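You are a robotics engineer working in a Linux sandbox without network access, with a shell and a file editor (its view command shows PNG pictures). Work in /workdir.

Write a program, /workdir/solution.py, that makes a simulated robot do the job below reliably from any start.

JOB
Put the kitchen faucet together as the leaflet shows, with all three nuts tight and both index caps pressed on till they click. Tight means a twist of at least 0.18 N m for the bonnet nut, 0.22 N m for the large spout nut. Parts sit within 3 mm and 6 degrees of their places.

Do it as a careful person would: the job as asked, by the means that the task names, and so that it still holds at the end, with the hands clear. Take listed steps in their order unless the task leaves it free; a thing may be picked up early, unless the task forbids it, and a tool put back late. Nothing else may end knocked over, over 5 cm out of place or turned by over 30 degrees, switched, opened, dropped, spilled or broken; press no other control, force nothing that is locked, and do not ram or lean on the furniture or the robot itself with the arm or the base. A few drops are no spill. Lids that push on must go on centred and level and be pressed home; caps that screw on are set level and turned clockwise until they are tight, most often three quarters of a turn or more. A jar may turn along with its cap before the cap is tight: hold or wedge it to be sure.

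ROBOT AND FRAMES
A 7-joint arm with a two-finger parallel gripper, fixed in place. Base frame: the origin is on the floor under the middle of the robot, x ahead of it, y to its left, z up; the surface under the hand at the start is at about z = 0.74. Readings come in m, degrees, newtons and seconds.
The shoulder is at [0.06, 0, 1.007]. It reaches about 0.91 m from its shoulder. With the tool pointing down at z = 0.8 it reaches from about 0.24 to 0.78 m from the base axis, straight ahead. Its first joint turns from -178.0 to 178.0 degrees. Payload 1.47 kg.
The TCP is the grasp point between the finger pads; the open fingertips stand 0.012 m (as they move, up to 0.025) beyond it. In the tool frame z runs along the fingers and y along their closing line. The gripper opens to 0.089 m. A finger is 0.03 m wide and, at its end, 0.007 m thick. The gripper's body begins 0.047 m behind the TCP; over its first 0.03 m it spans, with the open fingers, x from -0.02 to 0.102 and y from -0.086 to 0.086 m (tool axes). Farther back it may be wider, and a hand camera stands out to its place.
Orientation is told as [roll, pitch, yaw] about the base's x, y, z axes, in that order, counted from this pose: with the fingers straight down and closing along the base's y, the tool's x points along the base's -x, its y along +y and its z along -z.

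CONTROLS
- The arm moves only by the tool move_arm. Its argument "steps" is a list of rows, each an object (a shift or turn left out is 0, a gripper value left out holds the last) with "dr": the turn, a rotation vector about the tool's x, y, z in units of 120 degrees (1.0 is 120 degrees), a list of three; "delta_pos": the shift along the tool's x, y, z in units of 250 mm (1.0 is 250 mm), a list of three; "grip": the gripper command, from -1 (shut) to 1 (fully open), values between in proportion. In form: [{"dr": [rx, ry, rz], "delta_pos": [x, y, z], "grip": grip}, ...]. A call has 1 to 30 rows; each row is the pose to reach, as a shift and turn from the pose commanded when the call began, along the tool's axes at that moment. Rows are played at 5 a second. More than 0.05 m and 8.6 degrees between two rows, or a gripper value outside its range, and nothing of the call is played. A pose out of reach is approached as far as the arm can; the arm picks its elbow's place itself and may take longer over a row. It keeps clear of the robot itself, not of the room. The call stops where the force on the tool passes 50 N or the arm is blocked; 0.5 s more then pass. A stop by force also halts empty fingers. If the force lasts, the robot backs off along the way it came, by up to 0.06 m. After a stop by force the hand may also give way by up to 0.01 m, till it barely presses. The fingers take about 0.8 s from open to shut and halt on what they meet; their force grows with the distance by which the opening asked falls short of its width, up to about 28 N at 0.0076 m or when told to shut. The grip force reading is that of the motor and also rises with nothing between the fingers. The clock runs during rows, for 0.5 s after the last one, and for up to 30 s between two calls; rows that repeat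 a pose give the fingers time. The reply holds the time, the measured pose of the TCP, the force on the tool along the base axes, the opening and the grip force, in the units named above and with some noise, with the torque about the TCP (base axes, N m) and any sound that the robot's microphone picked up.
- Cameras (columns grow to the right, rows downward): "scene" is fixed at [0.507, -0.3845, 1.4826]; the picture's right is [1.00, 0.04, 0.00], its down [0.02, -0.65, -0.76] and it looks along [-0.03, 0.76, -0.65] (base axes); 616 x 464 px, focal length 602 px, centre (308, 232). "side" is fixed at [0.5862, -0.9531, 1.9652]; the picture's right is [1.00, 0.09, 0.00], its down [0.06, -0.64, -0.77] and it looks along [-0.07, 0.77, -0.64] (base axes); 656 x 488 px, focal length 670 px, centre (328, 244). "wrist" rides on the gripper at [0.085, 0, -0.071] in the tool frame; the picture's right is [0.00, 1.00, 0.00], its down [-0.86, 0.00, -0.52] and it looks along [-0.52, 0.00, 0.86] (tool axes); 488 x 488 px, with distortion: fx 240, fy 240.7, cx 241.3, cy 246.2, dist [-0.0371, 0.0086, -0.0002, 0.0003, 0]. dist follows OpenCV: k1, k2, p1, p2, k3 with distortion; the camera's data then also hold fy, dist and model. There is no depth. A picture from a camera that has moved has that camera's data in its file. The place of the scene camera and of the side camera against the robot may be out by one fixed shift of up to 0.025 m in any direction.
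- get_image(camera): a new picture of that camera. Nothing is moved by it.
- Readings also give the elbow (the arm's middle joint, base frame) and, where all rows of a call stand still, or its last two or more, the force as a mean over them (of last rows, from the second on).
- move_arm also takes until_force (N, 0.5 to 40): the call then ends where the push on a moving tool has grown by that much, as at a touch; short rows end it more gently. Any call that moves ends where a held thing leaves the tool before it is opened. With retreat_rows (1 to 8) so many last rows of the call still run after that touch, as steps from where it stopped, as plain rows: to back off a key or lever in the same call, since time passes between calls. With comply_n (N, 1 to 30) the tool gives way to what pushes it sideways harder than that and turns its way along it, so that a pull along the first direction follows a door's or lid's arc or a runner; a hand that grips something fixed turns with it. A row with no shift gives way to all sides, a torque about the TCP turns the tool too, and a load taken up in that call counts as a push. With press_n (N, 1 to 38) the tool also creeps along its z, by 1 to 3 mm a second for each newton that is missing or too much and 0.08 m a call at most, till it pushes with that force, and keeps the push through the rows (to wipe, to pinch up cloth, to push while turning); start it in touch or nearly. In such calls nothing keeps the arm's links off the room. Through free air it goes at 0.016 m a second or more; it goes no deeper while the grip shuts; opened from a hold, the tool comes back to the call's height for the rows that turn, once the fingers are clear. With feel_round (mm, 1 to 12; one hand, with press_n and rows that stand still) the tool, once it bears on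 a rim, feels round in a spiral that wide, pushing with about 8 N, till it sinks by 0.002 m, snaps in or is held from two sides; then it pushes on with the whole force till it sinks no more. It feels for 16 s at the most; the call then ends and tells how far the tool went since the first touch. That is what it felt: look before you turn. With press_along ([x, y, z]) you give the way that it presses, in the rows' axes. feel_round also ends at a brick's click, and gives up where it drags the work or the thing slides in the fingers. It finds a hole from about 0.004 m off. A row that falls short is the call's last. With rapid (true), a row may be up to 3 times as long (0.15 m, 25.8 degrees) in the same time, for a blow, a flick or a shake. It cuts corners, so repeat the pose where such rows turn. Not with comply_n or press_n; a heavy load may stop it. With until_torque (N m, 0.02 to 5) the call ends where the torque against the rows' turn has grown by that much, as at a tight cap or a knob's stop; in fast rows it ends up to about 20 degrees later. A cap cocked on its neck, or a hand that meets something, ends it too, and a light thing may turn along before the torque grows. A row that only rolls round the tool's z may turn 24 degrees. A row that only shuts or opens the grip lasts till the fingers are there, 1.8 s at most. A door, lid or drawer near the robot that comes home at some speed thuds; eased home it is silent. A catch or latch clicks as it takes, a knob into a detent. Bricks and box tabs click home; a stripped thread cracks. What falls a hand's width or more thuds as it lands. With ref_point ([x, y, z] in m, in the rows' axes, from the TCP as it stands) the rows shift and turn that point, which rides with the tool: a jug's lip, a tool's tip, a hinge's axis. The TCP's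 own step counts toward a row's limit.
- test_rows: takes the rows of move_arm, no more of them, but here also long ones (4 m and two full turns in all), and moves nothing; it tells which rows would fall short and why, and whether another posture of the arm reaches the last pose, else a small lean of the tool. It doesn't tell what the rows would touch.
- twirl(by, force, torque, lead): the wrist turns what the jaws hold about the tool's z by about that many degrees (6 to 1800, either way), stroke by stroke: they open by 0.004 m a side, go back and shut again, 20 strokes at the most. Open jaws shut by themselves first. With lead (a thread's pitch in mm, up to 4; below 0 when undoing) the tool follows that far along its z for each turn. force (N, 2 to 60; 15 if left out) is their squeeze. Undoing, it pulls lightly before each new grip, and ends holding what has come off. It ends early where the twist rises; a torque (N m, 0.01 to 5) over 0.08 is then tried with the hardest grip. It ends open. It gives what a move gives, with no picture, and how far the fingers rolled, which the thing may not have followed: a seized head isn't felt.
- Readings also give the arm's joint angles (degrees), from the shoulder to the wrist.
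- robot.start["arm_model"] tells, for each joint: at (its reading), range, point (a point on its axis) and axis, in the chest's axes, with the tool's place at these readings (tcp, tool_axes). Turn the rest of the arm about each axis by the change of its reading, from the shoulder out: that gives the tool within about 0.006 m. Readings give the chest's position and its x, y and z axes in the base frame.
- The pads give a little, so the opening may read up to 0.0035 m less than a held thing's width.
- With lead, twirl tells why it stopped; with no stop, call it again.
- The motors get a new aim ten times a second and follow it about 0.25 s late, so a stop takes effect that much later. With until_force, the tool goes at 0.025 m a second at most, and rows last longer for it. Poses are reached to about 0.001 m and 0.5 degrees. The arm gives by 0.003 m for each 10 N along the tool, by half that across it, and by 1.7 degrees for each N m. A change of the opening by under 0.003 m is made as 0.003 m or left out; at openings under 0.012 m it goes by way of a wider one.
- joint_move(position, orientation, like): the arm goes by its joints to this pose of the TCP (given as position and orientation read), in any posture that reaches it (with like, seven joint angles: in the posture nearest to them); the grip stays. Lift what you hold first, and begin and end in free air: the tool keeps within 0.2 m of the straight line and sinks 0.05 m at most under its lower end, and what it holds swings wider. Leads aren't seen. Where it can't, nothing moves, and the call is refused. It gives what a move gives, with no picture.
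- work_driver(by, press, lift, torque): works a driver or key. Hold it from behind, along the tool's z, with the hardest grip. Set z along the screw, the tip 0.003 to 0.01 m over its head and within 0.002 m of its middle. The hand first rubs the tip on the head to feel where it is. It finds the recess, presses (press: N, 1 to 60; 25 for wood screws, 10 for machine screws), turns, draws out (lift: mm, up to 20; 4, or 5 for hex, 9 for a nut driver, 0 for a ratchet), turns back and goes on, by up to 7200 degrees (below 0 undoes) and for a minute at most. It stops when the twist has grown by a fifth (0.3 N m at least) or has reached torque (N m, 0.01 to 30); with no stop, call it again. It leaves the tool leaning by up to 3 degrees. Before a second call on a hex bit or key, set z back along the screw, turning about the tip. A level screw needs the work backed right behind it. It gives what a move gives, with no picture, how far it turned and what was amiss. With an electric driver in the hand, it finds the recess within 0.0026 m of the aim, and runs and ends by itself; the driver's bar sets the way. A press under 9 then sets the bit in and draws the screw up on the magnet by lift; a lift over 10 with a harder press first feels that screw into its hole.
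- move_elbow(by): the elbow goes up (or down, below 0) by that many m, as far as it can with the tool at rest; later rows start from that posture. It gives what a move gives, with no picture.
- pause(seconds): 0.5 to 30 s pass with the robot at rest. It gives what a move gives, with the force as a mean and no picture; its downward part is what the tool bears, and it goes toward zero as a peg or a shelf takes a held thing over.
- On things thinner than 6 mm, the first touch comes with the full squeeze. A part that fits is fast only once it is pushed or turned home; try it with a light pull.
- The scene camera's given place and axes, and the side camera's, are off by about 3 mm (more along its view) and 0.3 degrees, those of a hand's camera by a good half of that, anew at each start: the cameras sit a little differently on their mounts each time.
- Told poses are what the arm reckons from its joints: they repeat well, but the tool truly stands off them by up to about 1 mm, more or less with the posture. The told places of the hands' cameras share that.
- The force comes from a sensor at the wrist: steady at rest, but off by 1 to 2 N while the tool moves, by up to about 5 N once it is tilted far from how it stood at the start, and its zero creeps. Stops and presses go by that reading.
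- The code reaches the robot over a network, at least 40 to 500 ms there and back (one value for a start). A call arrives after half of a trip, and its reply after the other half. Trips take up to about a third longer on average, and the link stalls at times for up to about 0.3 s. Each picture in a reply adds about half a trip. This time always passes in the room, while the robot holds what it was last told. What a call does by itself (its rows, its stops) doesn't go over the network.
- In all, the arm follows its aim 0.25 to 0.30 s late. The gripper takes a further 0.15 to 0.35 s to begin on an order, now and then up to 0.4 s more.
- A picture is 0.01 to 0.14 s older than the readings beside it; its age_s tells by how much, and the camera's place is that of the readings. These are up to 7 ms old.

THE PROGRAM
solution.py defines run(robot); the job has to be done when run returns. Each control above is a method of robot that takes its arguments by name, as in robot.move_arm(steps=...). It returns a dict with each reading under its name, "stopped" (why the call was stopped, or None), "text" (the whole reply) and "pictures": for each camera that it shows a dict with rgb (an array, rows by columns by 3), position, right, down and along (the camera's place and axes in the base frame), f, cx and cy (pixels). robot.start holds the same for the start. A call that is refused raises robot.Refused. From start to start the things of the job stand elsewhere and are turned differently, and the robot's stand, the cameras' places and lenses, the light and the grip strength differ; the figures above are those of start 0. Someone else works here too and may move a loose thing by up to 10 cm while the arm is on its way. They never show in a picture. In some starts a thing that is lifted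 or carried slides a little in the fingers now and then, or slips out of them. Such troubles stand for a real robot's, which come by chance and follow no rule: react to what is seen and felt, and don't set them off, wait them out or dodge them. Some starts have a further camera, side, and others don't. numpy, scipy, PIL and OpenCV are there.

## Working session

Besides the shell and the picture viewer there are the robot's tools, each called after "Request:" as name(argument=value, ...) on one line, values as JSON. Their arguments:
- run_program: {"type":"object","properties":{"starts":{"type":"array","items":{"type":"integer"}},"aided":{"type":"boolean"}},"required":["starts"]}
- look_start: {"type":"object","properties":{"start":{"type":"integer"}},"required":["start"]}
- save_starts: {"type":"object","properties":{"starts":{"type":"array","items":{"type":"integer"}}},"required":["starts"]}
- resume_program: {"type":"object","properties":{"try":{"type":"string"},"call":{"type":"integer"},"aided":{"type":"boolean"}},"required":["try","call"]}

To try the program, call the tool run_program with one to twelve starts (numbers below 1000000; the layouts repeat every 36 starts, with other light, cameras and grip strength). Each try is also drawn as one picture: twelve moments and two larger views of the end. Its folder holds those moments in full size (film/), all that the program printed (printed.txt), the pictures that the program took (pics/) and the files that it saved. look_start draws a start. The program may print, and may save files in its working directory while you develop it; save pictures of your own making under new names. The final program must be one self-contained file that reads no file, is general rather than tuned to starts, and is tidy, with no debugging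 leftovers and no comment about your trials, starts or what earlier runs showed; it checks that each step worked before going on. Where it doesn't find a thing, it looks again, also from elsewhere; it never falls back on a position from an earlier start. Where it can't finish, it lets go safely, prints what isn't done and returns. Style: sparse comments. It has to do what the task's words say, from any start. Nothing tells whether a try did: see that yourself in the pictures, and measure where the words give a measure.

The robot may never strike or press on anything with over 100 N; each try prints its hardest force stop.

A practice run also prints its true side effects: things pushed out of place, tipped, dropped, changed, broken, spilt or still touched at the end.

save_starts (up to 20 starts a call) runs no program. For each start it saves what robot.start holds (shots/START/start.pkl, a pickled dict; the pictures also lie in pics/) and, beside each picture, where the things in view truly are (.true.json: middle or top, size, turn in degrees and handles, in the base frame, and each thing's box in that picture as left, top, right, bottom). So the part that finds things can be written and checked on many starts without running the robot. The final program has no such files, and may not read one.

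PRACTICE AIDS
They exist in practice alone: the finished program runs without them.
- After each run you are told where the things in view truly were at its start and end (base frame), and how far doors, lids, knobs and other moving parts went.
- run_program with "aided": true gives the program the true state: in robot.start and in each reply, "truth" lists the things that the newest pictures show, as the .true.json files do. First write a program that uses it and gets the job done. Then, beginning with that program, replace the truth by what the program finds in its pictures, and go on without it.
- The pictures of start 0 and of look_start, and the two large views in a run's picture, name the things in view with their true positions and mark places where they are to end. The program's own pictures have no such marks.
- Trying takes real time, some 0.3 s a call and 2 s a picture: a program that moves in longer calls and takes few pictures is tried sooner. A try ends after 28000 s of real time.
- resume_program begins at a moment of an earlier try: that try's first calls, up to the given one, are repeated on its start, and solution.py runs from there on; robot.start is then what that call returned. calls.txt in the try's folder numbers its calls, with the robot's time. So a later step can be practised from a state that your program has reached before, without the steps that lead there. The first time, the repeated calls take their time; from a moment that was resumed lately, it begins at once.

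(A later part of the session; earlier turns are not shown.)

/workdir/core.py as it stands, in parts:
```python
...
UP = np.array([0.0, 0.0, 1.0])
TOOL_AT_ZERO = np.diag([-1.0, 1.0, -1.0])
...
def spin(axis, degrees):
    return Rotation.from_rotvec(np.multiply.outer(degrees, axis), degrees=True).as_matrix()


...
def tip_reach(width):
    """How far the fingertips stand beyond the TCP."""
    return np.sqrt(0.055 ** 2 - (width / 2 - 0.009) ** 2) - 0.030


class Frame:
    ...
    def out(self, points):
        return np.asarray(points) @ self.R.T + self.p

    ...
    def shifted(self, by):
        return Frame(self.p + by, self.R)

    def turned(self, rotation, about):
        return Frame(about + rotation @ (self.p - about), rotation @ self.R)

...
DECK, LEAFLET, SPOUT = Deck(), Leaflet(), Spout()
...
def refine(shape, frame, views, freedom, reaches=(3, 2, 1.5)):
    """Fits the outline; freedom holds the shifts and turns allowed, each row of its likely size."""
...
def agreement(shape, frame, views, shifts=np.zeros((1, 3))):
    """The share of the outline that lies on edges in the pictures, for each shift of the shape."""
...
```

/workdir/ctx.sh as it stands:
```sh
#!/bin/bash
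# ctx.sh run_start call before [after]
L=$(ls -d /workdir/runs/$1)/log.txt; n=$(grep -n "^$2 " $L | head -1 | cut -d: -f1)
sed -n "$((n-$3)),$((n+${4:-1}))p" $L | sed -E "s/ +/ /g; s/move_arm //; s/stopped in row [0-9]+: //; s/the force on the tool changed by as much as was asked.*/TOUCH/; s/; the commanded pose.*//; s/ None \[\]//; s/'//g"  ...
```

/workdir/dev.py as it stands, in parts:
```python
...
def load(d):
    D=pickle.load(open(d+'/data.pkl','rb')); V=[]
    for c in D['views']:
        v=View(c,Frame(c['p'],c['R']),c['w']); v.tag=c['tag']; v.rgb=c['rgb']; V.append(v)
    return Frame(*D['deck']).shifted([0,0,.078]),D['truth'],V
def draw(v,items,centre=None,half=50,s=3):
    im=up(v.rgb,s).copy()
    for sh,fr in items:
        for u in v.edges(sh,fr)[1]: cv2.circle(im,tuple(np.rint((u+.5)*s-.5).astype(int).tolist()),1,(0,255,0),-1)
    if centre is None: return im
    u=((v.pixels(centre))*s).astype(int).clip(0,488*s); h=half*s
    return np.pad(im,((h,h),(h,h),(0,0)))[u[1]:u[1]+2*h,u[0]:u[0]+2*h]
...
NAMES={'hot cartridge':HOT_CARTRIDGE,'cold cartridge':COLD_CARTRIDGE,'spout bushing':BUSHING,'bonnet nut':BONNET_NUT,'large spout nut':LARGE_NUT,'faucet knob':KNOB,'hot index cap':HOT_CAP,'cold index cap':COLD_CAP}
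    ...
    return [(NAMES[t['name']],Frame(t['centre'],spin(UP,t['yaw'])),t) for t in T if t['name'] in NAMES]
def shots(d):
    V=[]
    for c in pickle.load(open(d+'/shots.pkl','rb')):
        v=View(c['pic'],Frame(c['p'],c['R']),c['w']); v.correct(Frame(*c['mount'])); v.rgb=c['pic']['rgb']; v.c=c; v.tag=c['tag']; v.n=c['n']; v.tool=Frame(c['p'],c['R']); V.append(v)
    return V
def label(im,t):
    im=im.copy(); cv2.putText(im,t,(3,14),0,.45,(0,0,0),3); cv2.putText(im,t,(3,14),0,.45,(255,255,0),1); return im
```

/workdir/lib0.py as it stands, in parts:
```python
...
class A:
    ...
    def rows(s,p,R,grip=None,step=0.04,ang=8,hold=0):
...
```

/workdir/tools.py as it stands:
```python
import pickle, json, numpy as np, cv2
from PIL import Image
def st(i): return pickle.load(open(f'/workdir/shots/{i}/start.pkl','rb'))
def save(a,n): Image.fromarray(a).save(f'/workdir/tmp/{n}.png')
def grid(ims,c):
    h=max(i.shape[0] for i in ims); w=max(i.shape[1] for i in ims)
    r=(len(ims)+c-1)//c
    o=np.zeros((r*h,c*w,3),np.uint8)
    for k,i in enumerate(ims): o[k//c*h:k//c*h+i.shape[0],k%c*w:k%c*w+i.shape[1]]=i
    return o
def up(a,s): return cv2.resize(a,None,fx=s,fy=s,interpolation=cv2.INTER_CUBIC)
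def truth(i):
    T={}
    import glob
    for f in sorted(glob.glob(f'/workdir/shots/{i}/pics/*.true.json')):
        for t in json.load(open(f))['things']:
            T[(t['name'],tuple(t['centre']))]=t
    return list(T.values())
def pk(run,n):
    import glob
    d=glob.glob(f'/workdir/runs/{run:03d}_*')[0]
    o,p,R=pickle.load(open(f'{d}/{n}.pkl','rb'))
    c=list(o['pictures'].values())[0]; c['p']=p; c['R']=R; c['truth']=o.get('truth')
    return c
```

```bash
cd /workdir && cat > t20.py <<'E'
from dev import *
for k in range(0,36,2):
    S=pickle.load(open('shots/%d/start.pkl'%k,'rb')); tool=Frame(S['position'],Rotation.from_euler('xyz',S['orientation'],degrees=True).as_matrix()@TOOL_AT_ZERO)
    d=(S['pictures']['wrist']['position']-tool.out([.085,0,-.0713]))*1e3
    print(k,S['orientation'],d.round(1),np.linalg.norm(d).round(1),end=' | ')
print()
for r in ('015_start0','015_start2','014_start8','014_start18'):
    try: V=shots('runs/'+r); print(r,(np.mean([v.told.p-v.tool.out([.085,0,-.0713]) for v in V],0)*1e3).round(1))
    except Exception as e: print(r,e)
E
python t20.py; ./ctx.sh 019_start52 674 34 0 | cut -c1-180
```

```text
0 [0.0, 0.0, 0.0] [-0.4 -1.4  0. ] 1.5 | 2 [0.0, 0.0, 0.0] [ 1.5  0.3 -0.2] 1.5 | 4 [0.0, 0.0, 0.0] [1.7 0.1 0. ] 1.7 | 6 [0.0, 0.0, 0.0] [ 0.9  0.4 -0.1] 1.0 | 8 [0.0, 0.0, 0.0] [0.  1.8 0.2] 1.8 | 10 [0.0, 0.0, 0.0] [0.6 1.3 0.1] 1.4 | 12 [0.0, 0.0, 0.0] [-1.2  1.1  0.2] 1.6 | 14 [0.0, 0.0, 0.0] [1.  0.6 0. ] 1.2 | 16 [0.1, -0.1, 0.0] [ 1.2 -0.6  0. ] 1.4 | 18 [0.0, 0.0, 0.0] [-1.   0.  -0.1] 1.0 | 20 [0.1, 0.1, 0.0] [-1.3 -0.4 -0.2] 1.4 | 22 [0.0, 0.0, 0.0] [ 1.1 -0.1 -0.2] 1.1 | 24 [0.0, 0.0, 0.0] [ 1.4  0.6 -0.1] 1.5 | 26 [0.1, 0.1, -0.1] [ 1.3 -0.  -0.1] 1.3 | 28 [0.0, 0.0, 0.0] [-1.1 -1.   0. ] 1.5 | 30 [-0.1, 0.0, -0.1] [0.6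 0.9 0.2] 1.1 | 32 [0.0, 0.0, -0.1] [-1.4  0.2  0. ] 1.4 | 34 [0.0, -0.1, 0.0] [ 0.8 -1.1  0.1] 1.4 | 
015_start0 [-0.2 -1.3 -0.1]
015_start2 [ 1.3  0.1 -0.1]
014_start8 [Errno 2] No such file or directory: 'runs/014_start8/shots.pkl'
014_start18 [Errno 2] No such file or directory: 'runs/014_start18/shots.pkl'
644 3 {} t1094.6 [0.6101 0.186 0.9109] [ 0.2 -1.5 -164.7] F [-0.2 -0.2 -0.1] T [ 0.02 -0.03 0. ] w 0.0
 > assemble spout middle #644 t1095
 > fit_spout #644 t1095
645 1 {} t1096.3 [0.6097 0.1855 0.9102] [ 0.2 -1.6 -164.9] F [-0.2 -0.1 -0.1] T [ 0. -0.04 0.01] w 0.0496
 > see_spout spout #645 t1096
646 9 {} t1098.8 [0.6671 0.0779 1.0167] [ 0. 19.9 154. ] F [ 0.4 0.2 -0.5] T [-0.06 0.03 -0.01] w 0.0496
647 get_image {camera: wrist}
648 11 {} t1102.0 [ 0.6506 -0.0049 1.0033] [ 0. 30.2 -145.8] F [-0.6 0.8 -0.1] T [-0.12 -0.1 -0.07] w 0.0496
649 get_image {camera: wrist}
650 8 {} t1105.0 [0.6057 0.0104 0.9908] [ 0.1 36. 165.5] F [ 0.4 0.7 -0.5] T [-0.11 0.01 -0.06] w 0.0496
651 7 {} t1107.8 [0.6896 0.1095 0.9018] [ 0.2 60.2 145.4] F [ 0.6 0.5 -0.6] T [-0.1 -0.03 -0.1 ] w 0.0496
652 1 {} t1109.5 [0.6896 0.1107 0.9022] [ 0.2 60.2 145.4] F [ 0.5 0.5 -0.5] T [-0.1 -0.03 -0.1 ] w 0.0496
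653 5 {until_force: 6} t1113.4 [0.744 0.0731 0.864 ] [ -2.8 60.1 142.6] F [ 0.7 0.6 -0.6] T [-0.11 -0.02 -0.1 ] w 0.0496
654 2 {} t1114.5 [0.744 0.0732 0.8651] [ -3.4 60.6 142.2] F [ 0.7 0.6 -0.7] T [-0.11 -0.02 -0.1 ] w 0.0496
655 1 {} t1116.0 [0.7437 0.0726 0.865 ] [ -2.9 60.6 142.6] F [-0.2 -0.8 -0.4] T [-0.23 0.03 -0.1 ] w 0.0195
656 11 {comply_n: 1} t1118.9 [0.7426 0.0703 0.9094] [ -4.7 60. 141.1] F [ 0.6 0.6 -2.7] T [-0.05 -0.08 -0.11] w 0.0192
657 3 {} t1120.2 [0.7418 0.0705 0.9455] [ -0.2 60.2 145. ] F [ 0.6 0.5 -2.9] T [-0.06 -0.1 -0.1 ] w 0.0192
658 7 {} t1122.4 [0.6021 0.2912 1.0249] [ 0.4 61.8 143.7] F [ 0.6 0.7 -2.9] T [-0.07 -0.11 -0.1 ] w 0.0192
659 3 {} t1124.5 [0.5376 0.2635 0.974 ] [ 0.1 60.3 144.7] F [ 0.7 0.6 -2.7] T [-0.05 -0.07 -0.1 ] w 0.0192
 > sink #659 t1124
660 get_image {camera: wrist}
661 2 {until_force: 6} t1126.2 [0.5363 0.2615 0.9578] [ -0.1 60.1 145. ] F [ 0.7 -1.2 -2.8] T [-0.29 -0.11 -0.1 ] w 0.0192
662 3 {until_force: 2.5} t1128.0 [0.5366 0.2621 0.9389] [ 0.4 60. 145.4] F [-0.1 -1.9 -2.9] T [-0.28 -0.06 -0.06] w 0.0192 TOUCH
663 10 {press_n: 12, feel_round: 3} t1145.9 [0.5351 0.2589 0.9293] [ -2. 60.2 144.9] F [1.7 1.5 4.4] T [-0.04 -0.14 -0.07] w 0.0192
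664 20 {press_n: 12, comply_n: 1.5} t1150.6 [0.5358 0.2597 0.9294] [ -0.6 60. 146.2] F [0.9 1.8 9.4] T [-0.02 -0.06 -0.07] w 0.0192
665 10 {press_n: 12, feel_round: 3} t1167.4 [0.5374 0.26 0.9291] [ -0.4 59.8 145.6] F [-0.4 2.6 5. ] T [ 0. -0.03 -0.03] w 0.0192
666 20 {press_n: 12, comply_n: 1.5} t1172.1 [0.5369 0.2601 0.9292] [ -0.3 60.1 146.3] F [0.6 2.2 9.3] T [-0.04 -0.05 -0.08] w 0.0192
667 9 {comply_n: 1.5} t1174.6 [0.5368 0.2575 0.9512] [ -1.8 59.7 144.8] F [ 0.4 1.2 -2.3] T [ 0.14 -0.03 -0.06] w 0.0192
668 2 {until_force: 6} t1175.8 [0.5367 0.2625 0.9572] [ 1. 60.5 145.9] F [ 0.4 -0.6 -3.1] T [-0.18 -0.1 -0.08] w 0.0192
669 3 {until_force: 2.5} t1177.3 [0.5367 0.2621 0.9467] [ 0.9 60.4 145.8] F [ 1.4 -0.8 -3.4] T [-0.23 -0.19 -0.11] w 0.0192 TOUCH
670 10 {press_n: 12, feel_round: 5} t1195.6 [0.5381 0.2578 0.9294] [ -0.7 60.1 148.6] F [-1.1 2. 7.2] T [-0.01 -0.05 -0.06] w 0.0192
671 20 {press_n: 12, comply_n: 1.5} t1200.3 [0.5365 0.2591 0.9289] [ -0.4 61.3 148.7] F [-0.4 2.3 9.7] T [-0.04 -0.13 -0.07] w 0.0192
672 10 {press_n: 12, feel_round: 5} t1217.2 [0.5385 0.2583 0.9291] [ -0.1 61.1 151.2] F [-1.8 1.7 6.8] T [-0.02 -0.02 -0.1 ] w 0.0192
673 20 {press_n: 12, comply_n: 1.5} t1221.8 [0.5366 0.2597 0.9287] [ -0.2 62.4 151.2] F [-1.6 1.3 11.7] T [-0.15 -0.09 -0.13] w 0.0192
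674 9 {comply_n: 1.5} t1224.4 [0.5396 0.2563 0.9497] [ -2.1 60.5 149.3] F [-0.4 -0.3 -2.5] T [-0.12 0.04 -0.09] w 0.0192
```

```bash
cd /workdir && cat > t21.py <<'E'
from dev import *
SH={s.name:s for s in list(NAMES.values())+[SPOUT]}
ims=[];rows=[]
for d in sys.argv[1:]:
    V=shots(d); off=np.median([v.told.p-v.tool.out([.085,0,-.0713]) for v in V],0)
    for v in V:
        if 'look_at_load' not in v.tag: continue
        sh=SH[v.c['held']]; ih=Frame(*v.c['in_hand']); ih.p=ih.p-off@v.tool.R*[1,0,1]; tool=v.tool.shifted(off); fr=tool@ih
        pads=tool.out([0,0,tip_reach(v.c['w'])-.012])
        shifts=np.outer(np.arange(0,.016,.001),-UP)
        H=[(a,fr.turned(spin(tool.R[:,1],a),pads)) for a in range(-15,16,3)]
        S=np.array([[agreement(sh,f.shifted(s),[v])[0] for s in shifts] for a,f in H])
        k,j=np.unravel_index(S.argmax(),S.shape)
        fd=np.r_[np.c_[tool.R.T[:2]*.0007,np.zeros((2,3))]]
        f0=refine(sh,fr,[v],fd,(2,1.5)); f1=refine(sh,H[k][1].shifted(shifts[j]),[v],fd,(2,1.5))
        a0,a1=agreement(sh,f0,[v])[0],agreement(sh,f1,[v])[0]
        rows.append((a1-a0,d[-7:],v.n,sh.name,round(a0,2),round(a1,2),H[k][0],j,v,sh,f0,f1))
rows.sort(key=lambda r:-r[0])
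for r in rows[:14]: print(*r[1:8])
print(len(rows),[r[1:8] for r in rows if r[1:3]==('start40',69)])
for r in rows[:6]:
    v,sh,f0,f1=r[8:]; c=f0.p
    ims+=[label(draw(v,[(sh,f)],c,70,2),'%s %d'%r[1:3]) for f in (f0,f1)]
save(tile(ims,4),'a')
E
python t21.py runs/019* runs/018*
```

```text
bash:  4639 Killed                     python t21.py runs/019* runs/018*
```

```bash
cd /workdir && python - <<'E'
s=open('dev.py').read()
s=s.replace("""def shots(d):
    V=[]
    for c in pickle.load(open(d+'/shots.pkl','rb')):
""","""def shots(d,keep=lambda c:True):
    V=[]
    for c in pickle.load(open(d+'/shots.pkl','rb')):
        if not keep(c): continue
""")
open('dev.py','w').write(s)
s=open('t21.py').read()
s=s.replace("V=shots(d);","V=shots(d,lambda c:'look_at_load' in c['tag']);").replace("rows.append((a1-a0","rows.append((a1-a0").replace(",j,v,sh,f0,f1))",",j,[label(draw(v,[(sh,f)],f0.p,70,2),'%s %d'%(d[-2:],v.n)) for f in (f0,f1)]))")
s=s[:s.index("for r in rows[:6]:")]+"save(tile(sum([r[8] for r in rows[:8]],[]),4),'a')\n"
open('t21.py','w').write(s)
E
free -g | head -2; python t21.py runs/019* runs/018*
```

```text
               total        used        free      shared  buff/cache   available
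Mem:               3           0           3           0           0           3
start70 783 large nut 0.11 0.55 -3 5
start52 660 spout 0.18 0.49 0 15
start50 669 spout 0.21 0.45 -3 10
start41 569 bonnet nut 0.42 0.57 0 1
start49 580 knob 0.39 0.54 -3 1
start47 1338 cold cap 0.33 0.48 3 1
start51 593 knob 0.35 0.49 -3 1
start54 728 knob 0.39 0.53 -6 3
start43 583 knob 0.35 0.47 -3 1
start52 579 knob 0.39 0.51 -3 1
start41 685 knob 0.46 0.58 -3 0
start54 70 cold cartridge 0.63 0.74 -15 13
start40 69 cold cartridge 0.35 0.45 -6 1
start41 1316 knob 0.34 0.44 -9 0
177 [('start40', 69, 'cold cartridge', np.float64(0.35), np.float64(0.45), -6, np.int64(1))]
```

```bash
cd /workdir && wc -l src/*.py && cat src/a_base.py src/b_shapes.py
```

```text
   85 src/a_base.py
  170 src/b_shapes.py
  192 src/c_vision.py
  154 src/d_space.py
   78 src/e_arm.py
  197 src/f_bench.py
  262 src/g_plan.py
  487 src/h_job.py
 1625 total
"""Assembles the kitchen faucet: cartridges, bushing, nuts, knobs, caps, spout."""
import copy
import functools
import itertools

import cv2
import numpy as np
from scipy.ndimage import map_coordinates, maximum_filter
from scipy.optimize import least_squares
from scipy.spatial.transform import Rotation

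UP = np.array([0.0, 0.0, 1.0])
TOOL_AT_ZERO = np.diag([-1.0, 1.0, -1.0])
SHOULDER = np.array([0.06, 0.0, 1.007])
OPEN = 0.089


class Failed(Exception):
    """A step didn't work; it may be tried again."""


def unit(v):
    return v / np.linalg.norm(v, axis=-1, keepdims=True)


def spin(axis, degrees):
    return Rotation.from_rotvec(np.multiply.outer(degrees, axis), degrees=True).as_matrix()


def heading(v):
    return np.degrees(np.arctan2(v[..., 1], v[..., 0]))


def wrap(degrees, period=360):
    return (degrees + period / 2) % period - period / 2


def lean(axis):
    return np.degrees(np.arccos(np.clip(axis[2], -1, 1)))


def ring(radius, z=0.0, n=36):
    a = np.arange(n) * 2 * np.pi / n
    return np.c_[radius * np.cos(a), radius * np.sin(a), np.full(n, z)]


def hand_axes(azimuth, tilt):
    """Tool axes with the camera toward the azimuth and the fingers tilted the same way."""
    return spin(UP, azimuth) @ np.diag([1.0, -1.0, -1.0]) @ spin([0, 1, 0], tilt)


def tip_reach(width):
    """How far the fingertips stand beyond the TCP."""
    return np.sqrt(0.055 ** 2 - (width / 2 - 0.009) ** 2) - 0.030


class Frame:
    def __init__(self, p, R=np.eye(3)):
        self.p, self.R = np.array(p, float), np.array(R, float)

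    def out(self, points):
        return np.asarray(points) @ self.R.T + self.p

    def into(self, points):
        return (np.asarray(points) - self.p) @ self.R

    def __matmul__(self, other):
        return Frame(self.out(other.p), self.R @ other.R)

    def inverse(self):
        return Frame(-self.p @ self.R, self.R.T)

    def shifted(self, by):
        return Frame(self.p + by, self.R)

    def turned(self, rotation, about):
        return Frame(about + rotation @ (self.p - about), rotation @ self.R)

    @property
    def axis(self):
        return self.R[:, 2]

    @property
    def yaw(self):
        return heading(self.R[:, 0])


# ---------------------------------------------------------------- shapes
# outline(eye) gives the edges seen from a point, as points and steps along them.

def line(a, b, spacing):
    a, b = np.array(a, float), np.array(b, float)
    n = int(np.linalg.norm(b - a) / spacing) + 1
    return np.c_[a + np.outer((np.arange(n) + 0.5) / n, b - a), np.tile((b - a) / n, (n, 1))]


def circle(radius, z):
    n = int(np.clip(radius * 2200, 14, 42))
    points = ring(radius, z, n)
    return np.c_[points, np.cross(UP, points) * 2 * np.pi / n]


class Turned:
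    """A part built of layers (top, radius) about its z axis, with its middle at the origin."""

    def __init__(self, name, colour, layers, band, holes=(0, 0), hexagon=False, side_lean=90):
        self.name, self.colour, self.hexagon, self.side_lean = name, colour, hexagon, side_lean
        self.hue = colour if colour in ('red', 'blue') else 'metal'
        self.height = layers[-1][0]
        self.levels = np.array([0] + [top for top, _ in layers]) - self.height / 2
        self.radii = np.array([radius for _, radius in layers])
        self.radius = self.radii.max() * (1.155 if hexagon else 1)
        self.band, self.band_level = band, self.levels[band:band + 2].mean() * (self.hue != 'metal')
        rims = [circle(r, z) for r, z in zip(holes, self.levels[[0, -1]]) if r]
        for k, radius in enumerate(self.radii):
            for z, beyond in ((self.levels[k], k - 1), (self.levels[k + 1], k + 1)):
                if hexagon and k == 0:
                    corners = ring(self.radius, z, 12)[1::2]
                    rims += [line(a, b, 0.004) for a, b in zip(corners, np.roll(corners, 1, 0))]
                elif not 0 <= beyond < len(layers) or self.radii[beyond] < radius - 0.0005:
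                    rims.append(circle(radius, z))
        self.rims = np.concatenate(rims)

    def contains(self, points):
        layer = np.searchsorted(self.levels, points[..., 2])
        out = np.hypot(points[..., 0], points[..., 1])
        if self.hexagon:
            out = np.where(layer == 1, (points @ ring(1, 0, 6).T).max(-1), out)
        return out < np.r_[0, self.radii - 0.0002, 0][layer]

    def shown(self, points, eye):
        steps = np.array([1, 2, 4, 7, 11, 16, 22, 29, 37, 46])[:, None] * 0.001
        return ~self.contains(points[:, None] + unit(eye - points)[:, None] * steps).any(1)

    def outline(self, eye):
        edges, away = [self.rims], np.hypot(*eye[:2])
        for k, radius in enumerate(self.radii):
            if self.hexagon and k == 0:
                feet = ring(self.radius, 0, 12)[1::2]
            elif away > radius:
                feet = spin(UP, heading(eye) + np.degrees(np.arccos(radius / away)) * np.array([1, -1]))[:, :, 0] * radius
            else:
                continue
            edges += [line(foot + UP * self.levels[k], foot + UP * self.levels[k + 1], 0.004) for foot in feet]
        edges = np.concatenate(edges)
        return edges[self.shown(edges[:, :3], eye)]

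    def skin(self, eye):
        """Points that face the eye on the surfaces that bear the part's colour; bright metal mirrors the table aslant."""
        radius, (low, high) = self.radii[self.band], self.levels[self.band:self.band + 2]
        top = self.height / 2 if self.radii[-1] > 0.75 * radius else high
        points = np.r_[ring(0.75 * radius, top, 12), ring(0.9 * radius, low, 12), ring(radius, (low + high) / 2, 12)]
        normals = np.r_[ring(0, 1, 12), ring(0, -1, 12), ring(0.4 if self.colour == 'metal' else 1, 0, 12)]
        points = points[(unit(eye - points) * normals).sum(1) > 0.3]
        return points[self.shown(points, eye)]

    def solids(self, frame):
        middles, halves = (self.levels[1:] + self.levels[:-1]) / 2, np.diff(self.levels) / 2
        return [Solid(frame @ Frame(UP * z), r * self.radius / self.radii.max(), h)
                for z, r, h in zip(middles, self.radii, halves)]

    def balls(self):
        scale = self.radius / self.radii.max()
        return np.concatenate([np.c_[ring(r * scale - 0.002, z, 8), np.full(8, 0.003)]
                               for k, r in enumerate(self.radii) for z in self.levels[k:k + 2] + [0.002, -0.002]])

    def drop(self, R):
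        """Height of the middle over the lowest point."""
        return -(self.rims[:, :3] @ R[2]).min()


class Block:
    """A box with its origin in the middle of its top."""

    def __init__(self, length, width, height, holes=()):
        self.half, self.holes = np.array([length, width, height]) / 2, holes

    def outline(self, eye):
        corners = np.array([[1, 1, 0], [-1, 1, 0], [-1, -1, 0], [1, -1, 0]]) * self.half
        edges = [line(a, b, 0.007) for a, b in zip(corners, np.roll(corners, 1, 0))]
        return np.concatenate(edges + [circle(r, 0) + [x, y, 0, 0, 0, 0] for x, y, r in self.holes])

    def solids(self, frame):
        return [Solid(frame @ Frame(-UP * self.half[2]), *self.half)]


class Deck:
    """The faucet's base: origin on top of the middle port, x toward COLD, y toward the back."""
    ports = {'hot': (-0.1016, 0.0141, 0.010), 'middle': (0.0, 0.018, 0.0139), 'cold': (0.1016, 0.0141, 0.010)}
    height = 0.078

    def outline(self, eye):
        return np.concatenate([circle(r, 0) + [x, 0, 0, 0, 0, 0] for x, *radii in self.ports.values() for r in radii])

    def solids(self, frame):
        base = [Solid(frame @ Frame([0, 0, -0.0605]), 0.15, 0.045, 0.0175),
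                Solid(frame @ Frame([0, 0, -0.04]), 0.13, 0.028, 0.006),
                Solid(frame @ Frame([0, 0, -0.076]), 0.172, 0.011, 0.003)]
        return base + [Solid(frame @ Frame([x, 0, -0.02]), r, 0.02) for x, r, _ in self.ports.values()]


class Leaflet:
    """The leaning card: origin on the table in the middle of its lower edge."""
    half_width, length, slope = 0.21, 0.318, 57.0

    def outline(self, eye):
        top = spin([1, 0, 0], self.slope) @ [0, self.length, 0]
        side = np.array([self.half_width, 0, 0])
        return np.concatenate([line(-side, side, 0.012), line(top - side, top + side, 0.012),
                               line(side, top + side, 0.008), line(-side, top - side, 0.008)])

    def solids(self, frame):
        sheet = frame @ Frame([0, 0, 0], spin([1, 0, 0], self.slope))
        return [Solid(sheet @ Frame([0, self.length / 2, 0]), self.half_width, self.length / 2, 0.003),
                Solid(frame @ Frame([0, 0.095, 0]), self.half_width, 0.095, 0.002)]


class Spout:
    """The gooseneck: origin under its flange, z up the riser, nozzle toward -y."""
    name, tube, bend, riser, foot, flange = 'spout', 0.0099, 0.055, 0.1175, 0.034, 0.015

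    def __init__(self):
        arc = np.linspace(0, np.pi, 22)[1:]
        self.spine = np.r_[np.outer(np.linspace(0.008, self.riser, 15), UP),
                           np.c_[0 * arc, self.bend * (np.cos(arc) - 1), self.riser + self.bend * np.sin(arc)],
                           np.c_[np.zeros(4), np.full(4, -2 * self.bend), self.riser - 0.008 * np.arange(1, 5)]]

    def outline(self, eye):
        steps = np.gradient(self.spine, axis=0)
        out = unit(np.cross(steps, self.spine - eye)) * self.tube
        rim = circle(self.flange, 0.003)
        return np.r_[np.c_[self.spine + out, steps], np.c_[self.spine - out, steps], rim[rim[:, :2] @ eye[:2] > -0.0005]]

    def solids(self, frame):
        knots = self.spine[[0, 14, 18, 22, 25, 28, 32, 35, 39]]
        return [Solid(frame @ Frame((a + b) / 2, spin([1, 0, 0], np.degrees(np.arctan2(a[1] - b[1], b[2] - a[2])))),
                      self.tube + 0.002 * (a[2] > 0.1), np.linalg.norm(b - a) / 2 + 0.004) for a, b in zip(knots, knots[1:])]

    def balls(self):
        return np.r_[np.c_[self.spine[::2], np.full(20, 0.013)], [[0, 0, 0.004, 0.016], [0, 0, -0.025, 0.011]]]


CARTRIDGE = [(0.027, 0.0088), (0.0355, 0.0129), (0.074, 0.004)]
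CAP = [(0.0125, 0.0096), (0.014, 0.0083)]
HOT_CARTRIDGE = Turned('hot cartridge', 'red', CARTRIDGE, 1, side_lean=81)
COLD_CARTRIDGE = Turned('cold cartridge', 'blue', CARTRIDGE, 1, side_lean=81)
BUSHING = Turned('bushing', 'white', [(0.022, 0.013), (0.032, 0.0169)], 1, (0.0102, 0.0102), side_lean=80)
BONNET_NUT = Turned('bonnet nut', 'metal', [(0.0215, 0.0185), (0.024, 0.0184)], 0, (0.0145, 0.0051), True)
LARGE_NUT = Turned('large nut', 'metal', [(0.0195, 0.0225), (0.022, 0.0223)], 0, (0.0185, 0.0112), True)
KNOB = Turned('knob', 'black', [(0.021, 0.0225), (0.024, 0.0203)], 0, (0.0041, 0.0041))
HOT_CAP = Turned('hot cap', 'red', CAP, 0, (0.004, 0))
COLD_CAP = Turned('cold cap', 'blue', CAP, 0, (0.004, 0))
DECK, LEAFLET, SPOUT = Deck(), Leaflet(), Spout()
SPOUT_STAND = Block(0.07, 0.07, 0.038, [(0.028, 0.028, 0.003), (-0.028, -0.028, 0.003)])
RACK = Block(0.06, 0.12, 0.025, [(0, 0.03, 0.01), (0, -0.03, 0.01)])
```

```bash
cd /workdir && cat src/c_vision.py src/d_space.py
```

```text
# ---------------------------------------------------------------- pictures

class View:
    def __init__(self, picture, tool=None, width=OPEN):
        self.told = Frame(picture['position'], Rotation.from_matrix(
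            np.c_[picture['right'], picture['down'], picture['along']]).as_matrix())
        self.camera = self.told
        self.focal = np.array([picture['f'], picture.get('fy', picture['f'])])
        self.centre = np.array([picture['cx'], picture['cy']])
        self.lens = picture.get('dist', np.zeros(5))
        self.image = cv2.GaussianBlur(picture['rgb'].astype('f4'), (0, 0), 0.7)
        self.slope = np.stack([cv2.Sobel(self.image, -1, 1, 0), cv2.Sobel(self.image, -1, 0, 1)], -1) / 8
        self.clear = np.zeros(self.image.shape[:2], np.uint8)
        self.clear[4:-4, 4:-4] = 1
        if tool is not None:
            self.hide_hand(tool, width)

    def hide_hand(self, tool, width):
        self.clear[404:] = 0
        sections = [(0.0155, 0.008, 0), (0.0155, 0.014, 0.016), (0.019, 0.028, 0.045), (0.019, 0.048, 0.08)]
        for side in (1, -1):
            corners = np.array([[x * half, side * (width / 2 + y), tip_reach(width) - back]
                                for half, thick, back in sections for x in (1, -1) for y in (-0.0008, thick)])
            self.hide(tool.out(corners))

    def hide(self, points):
        points = points[self.camera.into(points)[:, 2] > 0.01]
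        if len(points) > 2:
            cv2.fillConvexPoly(self.clear, cv2.convexHull(self.pixels(points).clip(-3000, 3000).astype('i4')), 0)

    def correct(self, mount):
        self.camera = self.told @ mount

    def pixels(self, points):
        q = self.camera.into(points)
        depth = np.maximum(q[..., 2], 1e-3)
        x, y = q[..., 0] / depth, q[..., 1] / depth
        r = np.minimum(x * x + y * y, 3.0)
        k1, k2, p1, p2, k3 = self.lens
        gain = 1 + r * (k1 + r * (k2 + r * k3))
        return np.stack([x * gain + 2 * p1 * x * y + p2 * (r + 2 * x * x),
                         y * gain + p1 * (r + 2 * y * y) + 2 * p2 * x * y], -1) * self.focal + self.centre

    def at(self, layer, pixels):
        columns = np.rint(pixels[..., 0]).clip(0, layer.shape[1] - 1).astype(int)
        rows = np.rint(pixels[..., 1]).clip(0, layer.shape[0] - 1).astype(int)
        return layer[rows, columns]

    def sees(self, points):
        return self.at(self.clear, self.pixels(points)) > 0

    def edges(self, shape, frame):
        """The shape's visible edge points: own coordinates, pixels, normals and lengths in the picture."""
        edges = shape.outline(frame.into(self.camera.p))
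        edges = edges[self.sees(frame.out(edges[:, :3]))]
        pixels = self.pixels(frame.out(edges[:, :3]))
        steps = (self.pixels(frame.out(edges[:, :3] + edges[:, 3:] / 10)) - pixels) * 10
        lengths = np.linalg.norm(steps, axis=1) + 1e-9
        return edges[:, :3], pixels, steps[:, ::-1] * [1, -1] / lengths[:, None], lengths

    def edginess(self, pixels, normals):
        slope = self.at(self.slope, pixels)
        across = slope[..., 0] * normals[:, :1] + slope[..., 1] * normals[:, 1:]
        along = slope[..., 1] * normals[:, :1] - slope[..., 0] * normals[:, 1:]
        return np.tanh(np.maximum(np.linalg.norm(across, axis=-1) - np.linalg.norm(along, axis=-1), 0) / 15)

    def snap(self, pixels, normals, reach):
        """Where the nearest strong edge crosses each normal, and how much to trust it."""
        offsets = np.arange(-reach - 0.5, reach + 0.6, 0.25)
        grid = (pixels[:, None] + normals[:, None] * offsets[:, None]).astype('f4')
        profile = cv2.remap(self.image, grid[..., 0], grid[..., 1], cv2.INTER_LINEAR)
        change, offsets = np.linalg.norm(profile[:, 4:] - profile[:, :-4], axis=2), offsets[2:-2]
        best = (np.sqrt(change) * np.exp(-0.3 * (offsets / reach) ** 2)).argmax(1)
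        peak = change[np.arange(len(best)), best]
        mass = np.maximum(change - 0.7 * peak[:, None], 0) * (np.abs(offsets - offsets[best, None]) < 1.3)
        found = pixels + normals * ((mass @ offsets) / (mass.sum(1) + 1e-9))[:, None]
        return found, np.clip((peak - 5) / 20, 0, 1)


def nudged(frame, step):
    return Frame(frame.p + step[:3], Rotation.from_rotvec(step[3:]).as_matrix() @ frame.R)


def edge_misfit(shape, frame, views, reach):
    """Matches the outline to the pictures; the result gives the misses for any nearby frame."""
    matches = []
    for view in views:
        points, pixels, normals, lengths = view.edges(shape, frame)
        if len(points):
            found, trust = view.snap(pixels, normals, reach)
            matches.append((view, points, found, normals * (trust * np.sqrt(np.minimum(lengths / 2, 1)))[:, None]))
    return lambda trial: np.concatenate([[]] + [((view.pixels(trial.out(points)) - found) * normals).sum(1)
                                                for view, points, found, normals in matches])


def refine(shape, frame, views, freedom, reaches=(3, 2, 1.5)):
    """Fits the outline; freedom holds the shifts and turns allowed, each row of its likely size."""
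    freedom, total = np.array(freedom), np.zeros(len(freedom))
    start = frame
    for reach in reaches:
        misfit = edge_misfit(shape, frame, views, reach)
        misses = misfit(frame)
        slopes = np.array([misfit(nudged(frame, row / 100)) - misses for row in freedom]).T * 100
        step = np.zeros(len(freedom))
        for _ in range(4):
            weights = 1 / (1 + ((misses + slopes @ step) / (0.3 * reach)) ** 2)
            normal = slopes.T @ (slopes * weights[:, None]) + np.eye(len(freedom))
            step = -np.linalg.solve(normal, slopes.T @ (misses * weights) + total)
        total += step
        frame = nudged(start, total @ freedom)
    return frame


def agreement(shape, frame, views, shifts=np.zeros((1, 3))):
    """The share of the outline that lies on edges in the pictures, for each shift of the shape."""
    found, whole = np.zeros(len(shifts)), 1e-9
    for view in views:
        points, pixels, normals, lengths = view.edges(shape, frame)
        if len(points) > 8:
            middle = frame.out(points.mean(0))
            moves = view.pixels(middle + shifts) - view.pixels(middle)
            found += view.edginess(pixels + moves[:, None], normals) @ lengths
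            whole += lengths.sum()
    return found / whole


def grid(half, step):
    ticks = np.arange(-half, half + step / 2, step)
    return np.array([(x, y, 0) for y in ticks for x in ticks])


def search(shape, frames, views, half, step):
    """The best of the frames, each slid about on the level."""
    shifts = grid(half, step)
    scores = np.array([agreement(shape, frame, views, shifts) for frame in frames])
    k, j = np.unravel_index(scores.argmax(), scores.shape)
    return frames[k].shifted(shifts[j])


def freedoms(x=0.0, y=0.0, z=0.0, roll=0.0, pitch=0.0, yaw=0.0):
    sizes = np.r_[x, y, z, np.radians([roll, pitch, yaw])]
    return np.diag(sizes)[sizes > 0]


def brass_triples(view, level):
    """Likely places of three brass ports in a row on a grey base, the best first."""
    log = np.log(cv2.GaussianBlur(view.image, (0, 0), 0.7) + 8)
    redness, yellowness = log[..., 0] - log[..., 1], log[..., 1] - log[..., 2]
    step = 0.004
    ticks = np.arange(-1, 1, step)
    x, y = np.meshgrid(ticks, ticks)

    def from_above(layer, z):
        pixels = view.pixels(np.stack([x, y, np.full_like(x, z)], -1)).astype('f4')
        return cv2.GaussianBlur(cv2.remap(layer, pixels[..., 0], pixels[..., 1], cv2.INTER_LINEAR), (0, 0), 1.5)

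    def sample(layer, points):
        return map_coordinates(layer, np.moveaxis((points[..., ::-1] + 1) / step, -1, 0), order=1)

    brass = from_above(np.clip(yellowness - 2 * np.maximum(redness - 0.3, 0), 0, 1.2), level - 0.015)
    brass -= cv2.GaussianBlur(brass, (0, 0), 7)
    grey = from_above(np.clip(0.6 - np.hypot(redness, yellowness), 0, 1), level - 0.038)
    yaws = np.arange(0, 180, 2)
    along = spin(UP, yaws)[:, None, :2, 0]
    triples = []
    for row, column in np.argwhere((brass == maximum_filter(brass, 7)) & (brass > 0.08)):
        middle = ticks[[column, row]]
        scores = (sample(brass, middle + along * np.c_[[x for x, _, _ in DECK.ports.values()]]).min(1)
                  * sample(grey, middle + along * np.c_[[-0.06, -0.045, 0.045, 0.06]]).mean(1))
        triples.append((scores.max(), Frame(np.r_[middle, level], spin(UP, yaws[scores.argmax()]))))
    return sorted(triples, key=lambda triple: -triple[0])


def calibrate(deck, views, mount):
    """Fits the ports and the hand camera's seat on its mount together."""
    sizes = np.r_[0.02, 0.02, 0.01, 0.1, [0.002] * 3, [0.004] * 3]
    start, step = deck, np.r_[np.zeros(4), mount.p, Rotation.from_matrix(mount.R).as_rotvec()] / sizes

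    def apply(step):
        change = step * sizes
        seat = nudged(Frame(np.zeros(3)), change[4:])
        for view in views:
            view.correct(seat)
        return nudged(start, np.r_[change[:3], 0, 0, change[3]]), seat

    for reach in (5, 4, 3, 2, 1.5, 1.5):
        misfit = edge_misfit(DECK, apply(step)[0], views, reach)
        step = least_squares(lambda s: np.r_[misfit(apply(s)[0]), s / 2], step, loss='soft_l1',
                             f_scale=0.25 * reach, max_nfev=8).x
    return apply(step)


# ---------------------------------------------------------------- free space
# A hand pose for planning is (x, y, z, azimuth, tilt); the closing line stays level.

def pose_of(point, azimuth, tilt):
    radial = heading(point - SHOULDER)
    return np.r_[point, radial + wrap(azimuth - radial), tilt]


def tool_at(pose):
    return Frame(pose[:3], hand_axes(pose[3], pose[4]))


def pose_near(tool):
    ahead = np.cross(UP, tool.R[:, 1])
    return pose_of(tool.p, heading(ahead), np.degrees(np.arctan2(tool.axis @ ahead, -tool.axis[2])))


def moved(pose, by):
    return pose + np.r_[by, 0, 0]


def between(a, b, step=0.008, angle=3.0):
    span = max(np.linalg.norm((b - a)[:3]) / step, np.abs(b - a)[3:].sum() / angle)
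    return np.linspace(a, b, int(span) + 2)


def hand_balls(width):
    """The gripper, its camera and the flange as rows of x, y, z, radius."""
    tip, half = tip_reach(width), width / 2
    side = [(x, half + 0.0035, tip - z, 0.0038) for x in (-0.0117, -0.004, 0.004, 0.0117) for z in (0.0035, 0.011)]
    side += [(x, half + 0.007, tip - z, 0.007) for x in (-0.0085, 0, 0.0085) for z in (0.022, 0.035)]
    side += [(0, share * half + y, tip - z, 0.016) for share, y, z in ((1, 0.014, 0.05), (0.95, 0.025, 0.066), (0.8, 0.034, 0.082))]
    side += [(0, 0.033, -0.066, 0.022), (0, 0.011, -0.066, 0.022), (0, 0.025, -0.095, 0.031), (0, 0.018, -0.125, 0.04),
             (0, 0.045, -0.17, 0.013)]
    side += [(-0.044, 0.006, z, 0.014) for z in (-0.086, -0.103, -0.12)]
    side += [(x, 0.007, z, 0.009) for x, z in ((0.0825, -0.08), (0.0935, -0.0735), (0.099, -0.083), (0.088, -0.09))]
    middle = [(0, 0, -0.165, 0.052), (0, 0, -0.205, 0.05), (0, 0, -0.25, 0.058), (0.068, 0, -0.098, 0.01), (0.05, 0, -0.11, 0.01)]
    return np.r_[side, np.array(side) * [1, -1, 1, 1], middle]


def elbow_and_wrist(poses):
    """Where the arm's joints lie with the elbow up, and how far the wrist is from the shoulder."""
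    upper, fore = 0.2976, 0.3511
    along = hand_axes(poses[:, 3], poses[:, 4])[:, :, 2]
    flange = poses[:, :3] - 0.247 * along
    inward = SHOULDER - flange
    wrist = flange + 0.076 * unit(inward - (inward * along).sum(1)[:, None] * along)
    stretch = np.linalg.norm(wrist - SHOULDER, axis=1)[:, None]
    out = (wrist - SHOULDER) / stretch
    ahead = (stretch ** 2 + upper ** 2 - fore ** 2) / (2 * stretch)
    rise = np.sqrt(np.maximum(upper ** 2 - ahead ** 2, 0))
    return SHOULDER + ahead * out + rise * unit(UP - out[:, 2:] * out), wrist, stretch[:, 0]


def within_reach(poses, spare):
    """Whether the arm takes the poses neither stretched out nor with a straight or flipped wrist."""
    elbow, wrist, stretch = elbow_and_wrist(poses)
    fingers, forearm = hand_axes(poses[:, 3], poses[:, 4])[:, :, 2], unit(wrist - elbow)
    side = unit(np.cross(UP, wrist - SHOULDER))
    under = unit(np.cross(side, forearm) - 0.227 * forearm)
    down, aside = (fingers * under).sum(1), np.abs((fingers * side).sum(1))
    bent = (np.hypot(down, aside) > 0.2 + 0.08 * spare) & (down > (0.15 * spare - 0.55) * aside)
    swing = np.abs(poses[:, 3] - heading(poses[:, :3] - SHOULDER))
    return bent & (swing < 171 - 0.6 * np.abs(poses[:, 4]) - 4 * spare) & (stretch > 0.22) & (stretch < 0.647 - 0.002 * spare)


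class Solid:
    """A box, or with two half sizes a cylinder, about the origin of a frame."""

    def __init__(self, frame, *half):
        self.frame, self.half = frame, np.array(half)
        self.top = self.corners()[:, 2].max()

    def distance(self, points):
        q = np.abs(self.frame.into(points))
        if len(self.half) == 2:
            q = np.stack([np.hypot(q[..., 0], q[..., 1]), q[..., 2]], -1)
        q -= self.half
        return np.linalg.norm(np.maximum(q, 0), axis=-1) + np.minimum(q.max(-1), 0)

    def corners(self):
        if len(self.half) == 2:
            return self.frame.out(np.r_[ring(*self.half, 12), -ring(*self.half, 12)])
        return self.frame.out(list(itertools.product((1, -1), repeat=3)) * self.half)


class Space:
    """Room for the hand at one opening, with what it carries, among solids."""

    def __init__(self, solids, width, load=None, floor=-1.0):
        self.solids, self.floor = solids, floor
        self.balls = hand_balls(width) if load is None else np.r_[hand_balls(width), load]

    def clearance(self, poses, spare=1):
        """The least gap at each pose, up to 0.03; -1 where the arm can't take the pose."""
        poses = np.atleast_2d(poses)
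        axes = hand_axes(poses[:, 3], poses[:, 4])
        hand = poses[:, None, :3] + self.balls[:, :3] @ axes.transpose(0, 2, 1)
        elbow, wrist, _ = elbow_and_wrist(poses)
        forearm = wrist[:, None] + np.c_[[0, 0.2, 0.4]] * (elbow - wrist)[:, None]
        centres, radii = np.concatenate([hand, forearm], 1), np.r_[self.balls[:, 3], 0.068, 0.06, 0.06]
        lows = centres[..., 2] - radii
        gaps = np.where(within_reach(poses, spare) & (lows.min(1) > self.floor), 0.03, -1.0)
        for solid in self.solids:
            near = (gaps > -1) & (lows.min(1) < solid.top + 0.03)
            if near.any():
                low = lows[near].min(0) < solid.top + 0.03
                gaps[near] = np.minimum(gaps[near], (solid.distance(centres[near][:, low]) - radii[low]).min(1))
        return gaps

    def lowest(self, pose):
        return (tool_at(pose).out(self.balls[:, :3])[:, 2] - self.balls[:, 3]).min()

    def least(self, *poses):
        """The least gap along straight moves through the poses."""
        return self.clearance(np.concatenate([between(a, b) for a, b in zip(poses, poses[1:])])).min()

    def route(self, start, goal, rng, margin=0.018):
        """Poses to pass on the way to the goal, found by growing a tree from each end."""
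        ends, weights = np.array([start, goal]), np.array([1, 1, 1, 0.002, 0.003])
        allowed = np.clip(self.clearance(ends, 0) - 0.002, -0.005, margin)

        def free(a, b):
            poses = between(a, b, 0.015, 5.0)
            away = np.linalg.norm((poses[:, None] - ends) * weights, axis=2)
            needed = np.minimum((allowed + 0.15 * away).min(1), margin)
            return ((self.clearance(poses, 0) >= needed) | (away.min(1) < 0.008)).all()

        if free(start, goal):
            return [goal]
        trees = [[[start]], [[goal]]]
        for attempt in range(900):
            point = start[:3] + rng.uniform(-0.1, 1.1) * (goal - start)[:3] + rng.normal(0, 0.03 + attempt / 4000, 3)
            point[2] = rng.uniform(ends[:, 2].min(), min(ends[:, 2].max() + 0.04 + attempt / 400, 1.2))
            turn = start[3:] + rng.uniform(0, 1, 2) * (goal - start)[3:] + rng.normal(0, min(attempt / 4, 30), 2)
            via = np.r_[point, turn[0], np.clip(turn[1], -50, 62)]
            if self.clearance(via)[0] < margin:
                continue
            grown = []
            for tree in trees:
                nearest = min(tree, key=lambda path: np.linalg.norm((path[-1] - via) * weights))
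                if free(nearest[-1], via):
                    tree.append(nearest + [via])
                    grown.append(tree[-1])
            if len(grown) == 2:
                rest, path = grown[0][1:] + grown[1][-2::-1], [start]
                while rest:
                    k = next((k for k in range(len(rest) - 1, 0, -1) if free(path[-1], rest[k])), 0)
                    path.append(rest[k])
                    rest = rest[k + 1:]
                return path[1:]
        raise Failed('no free way for the hand')
```

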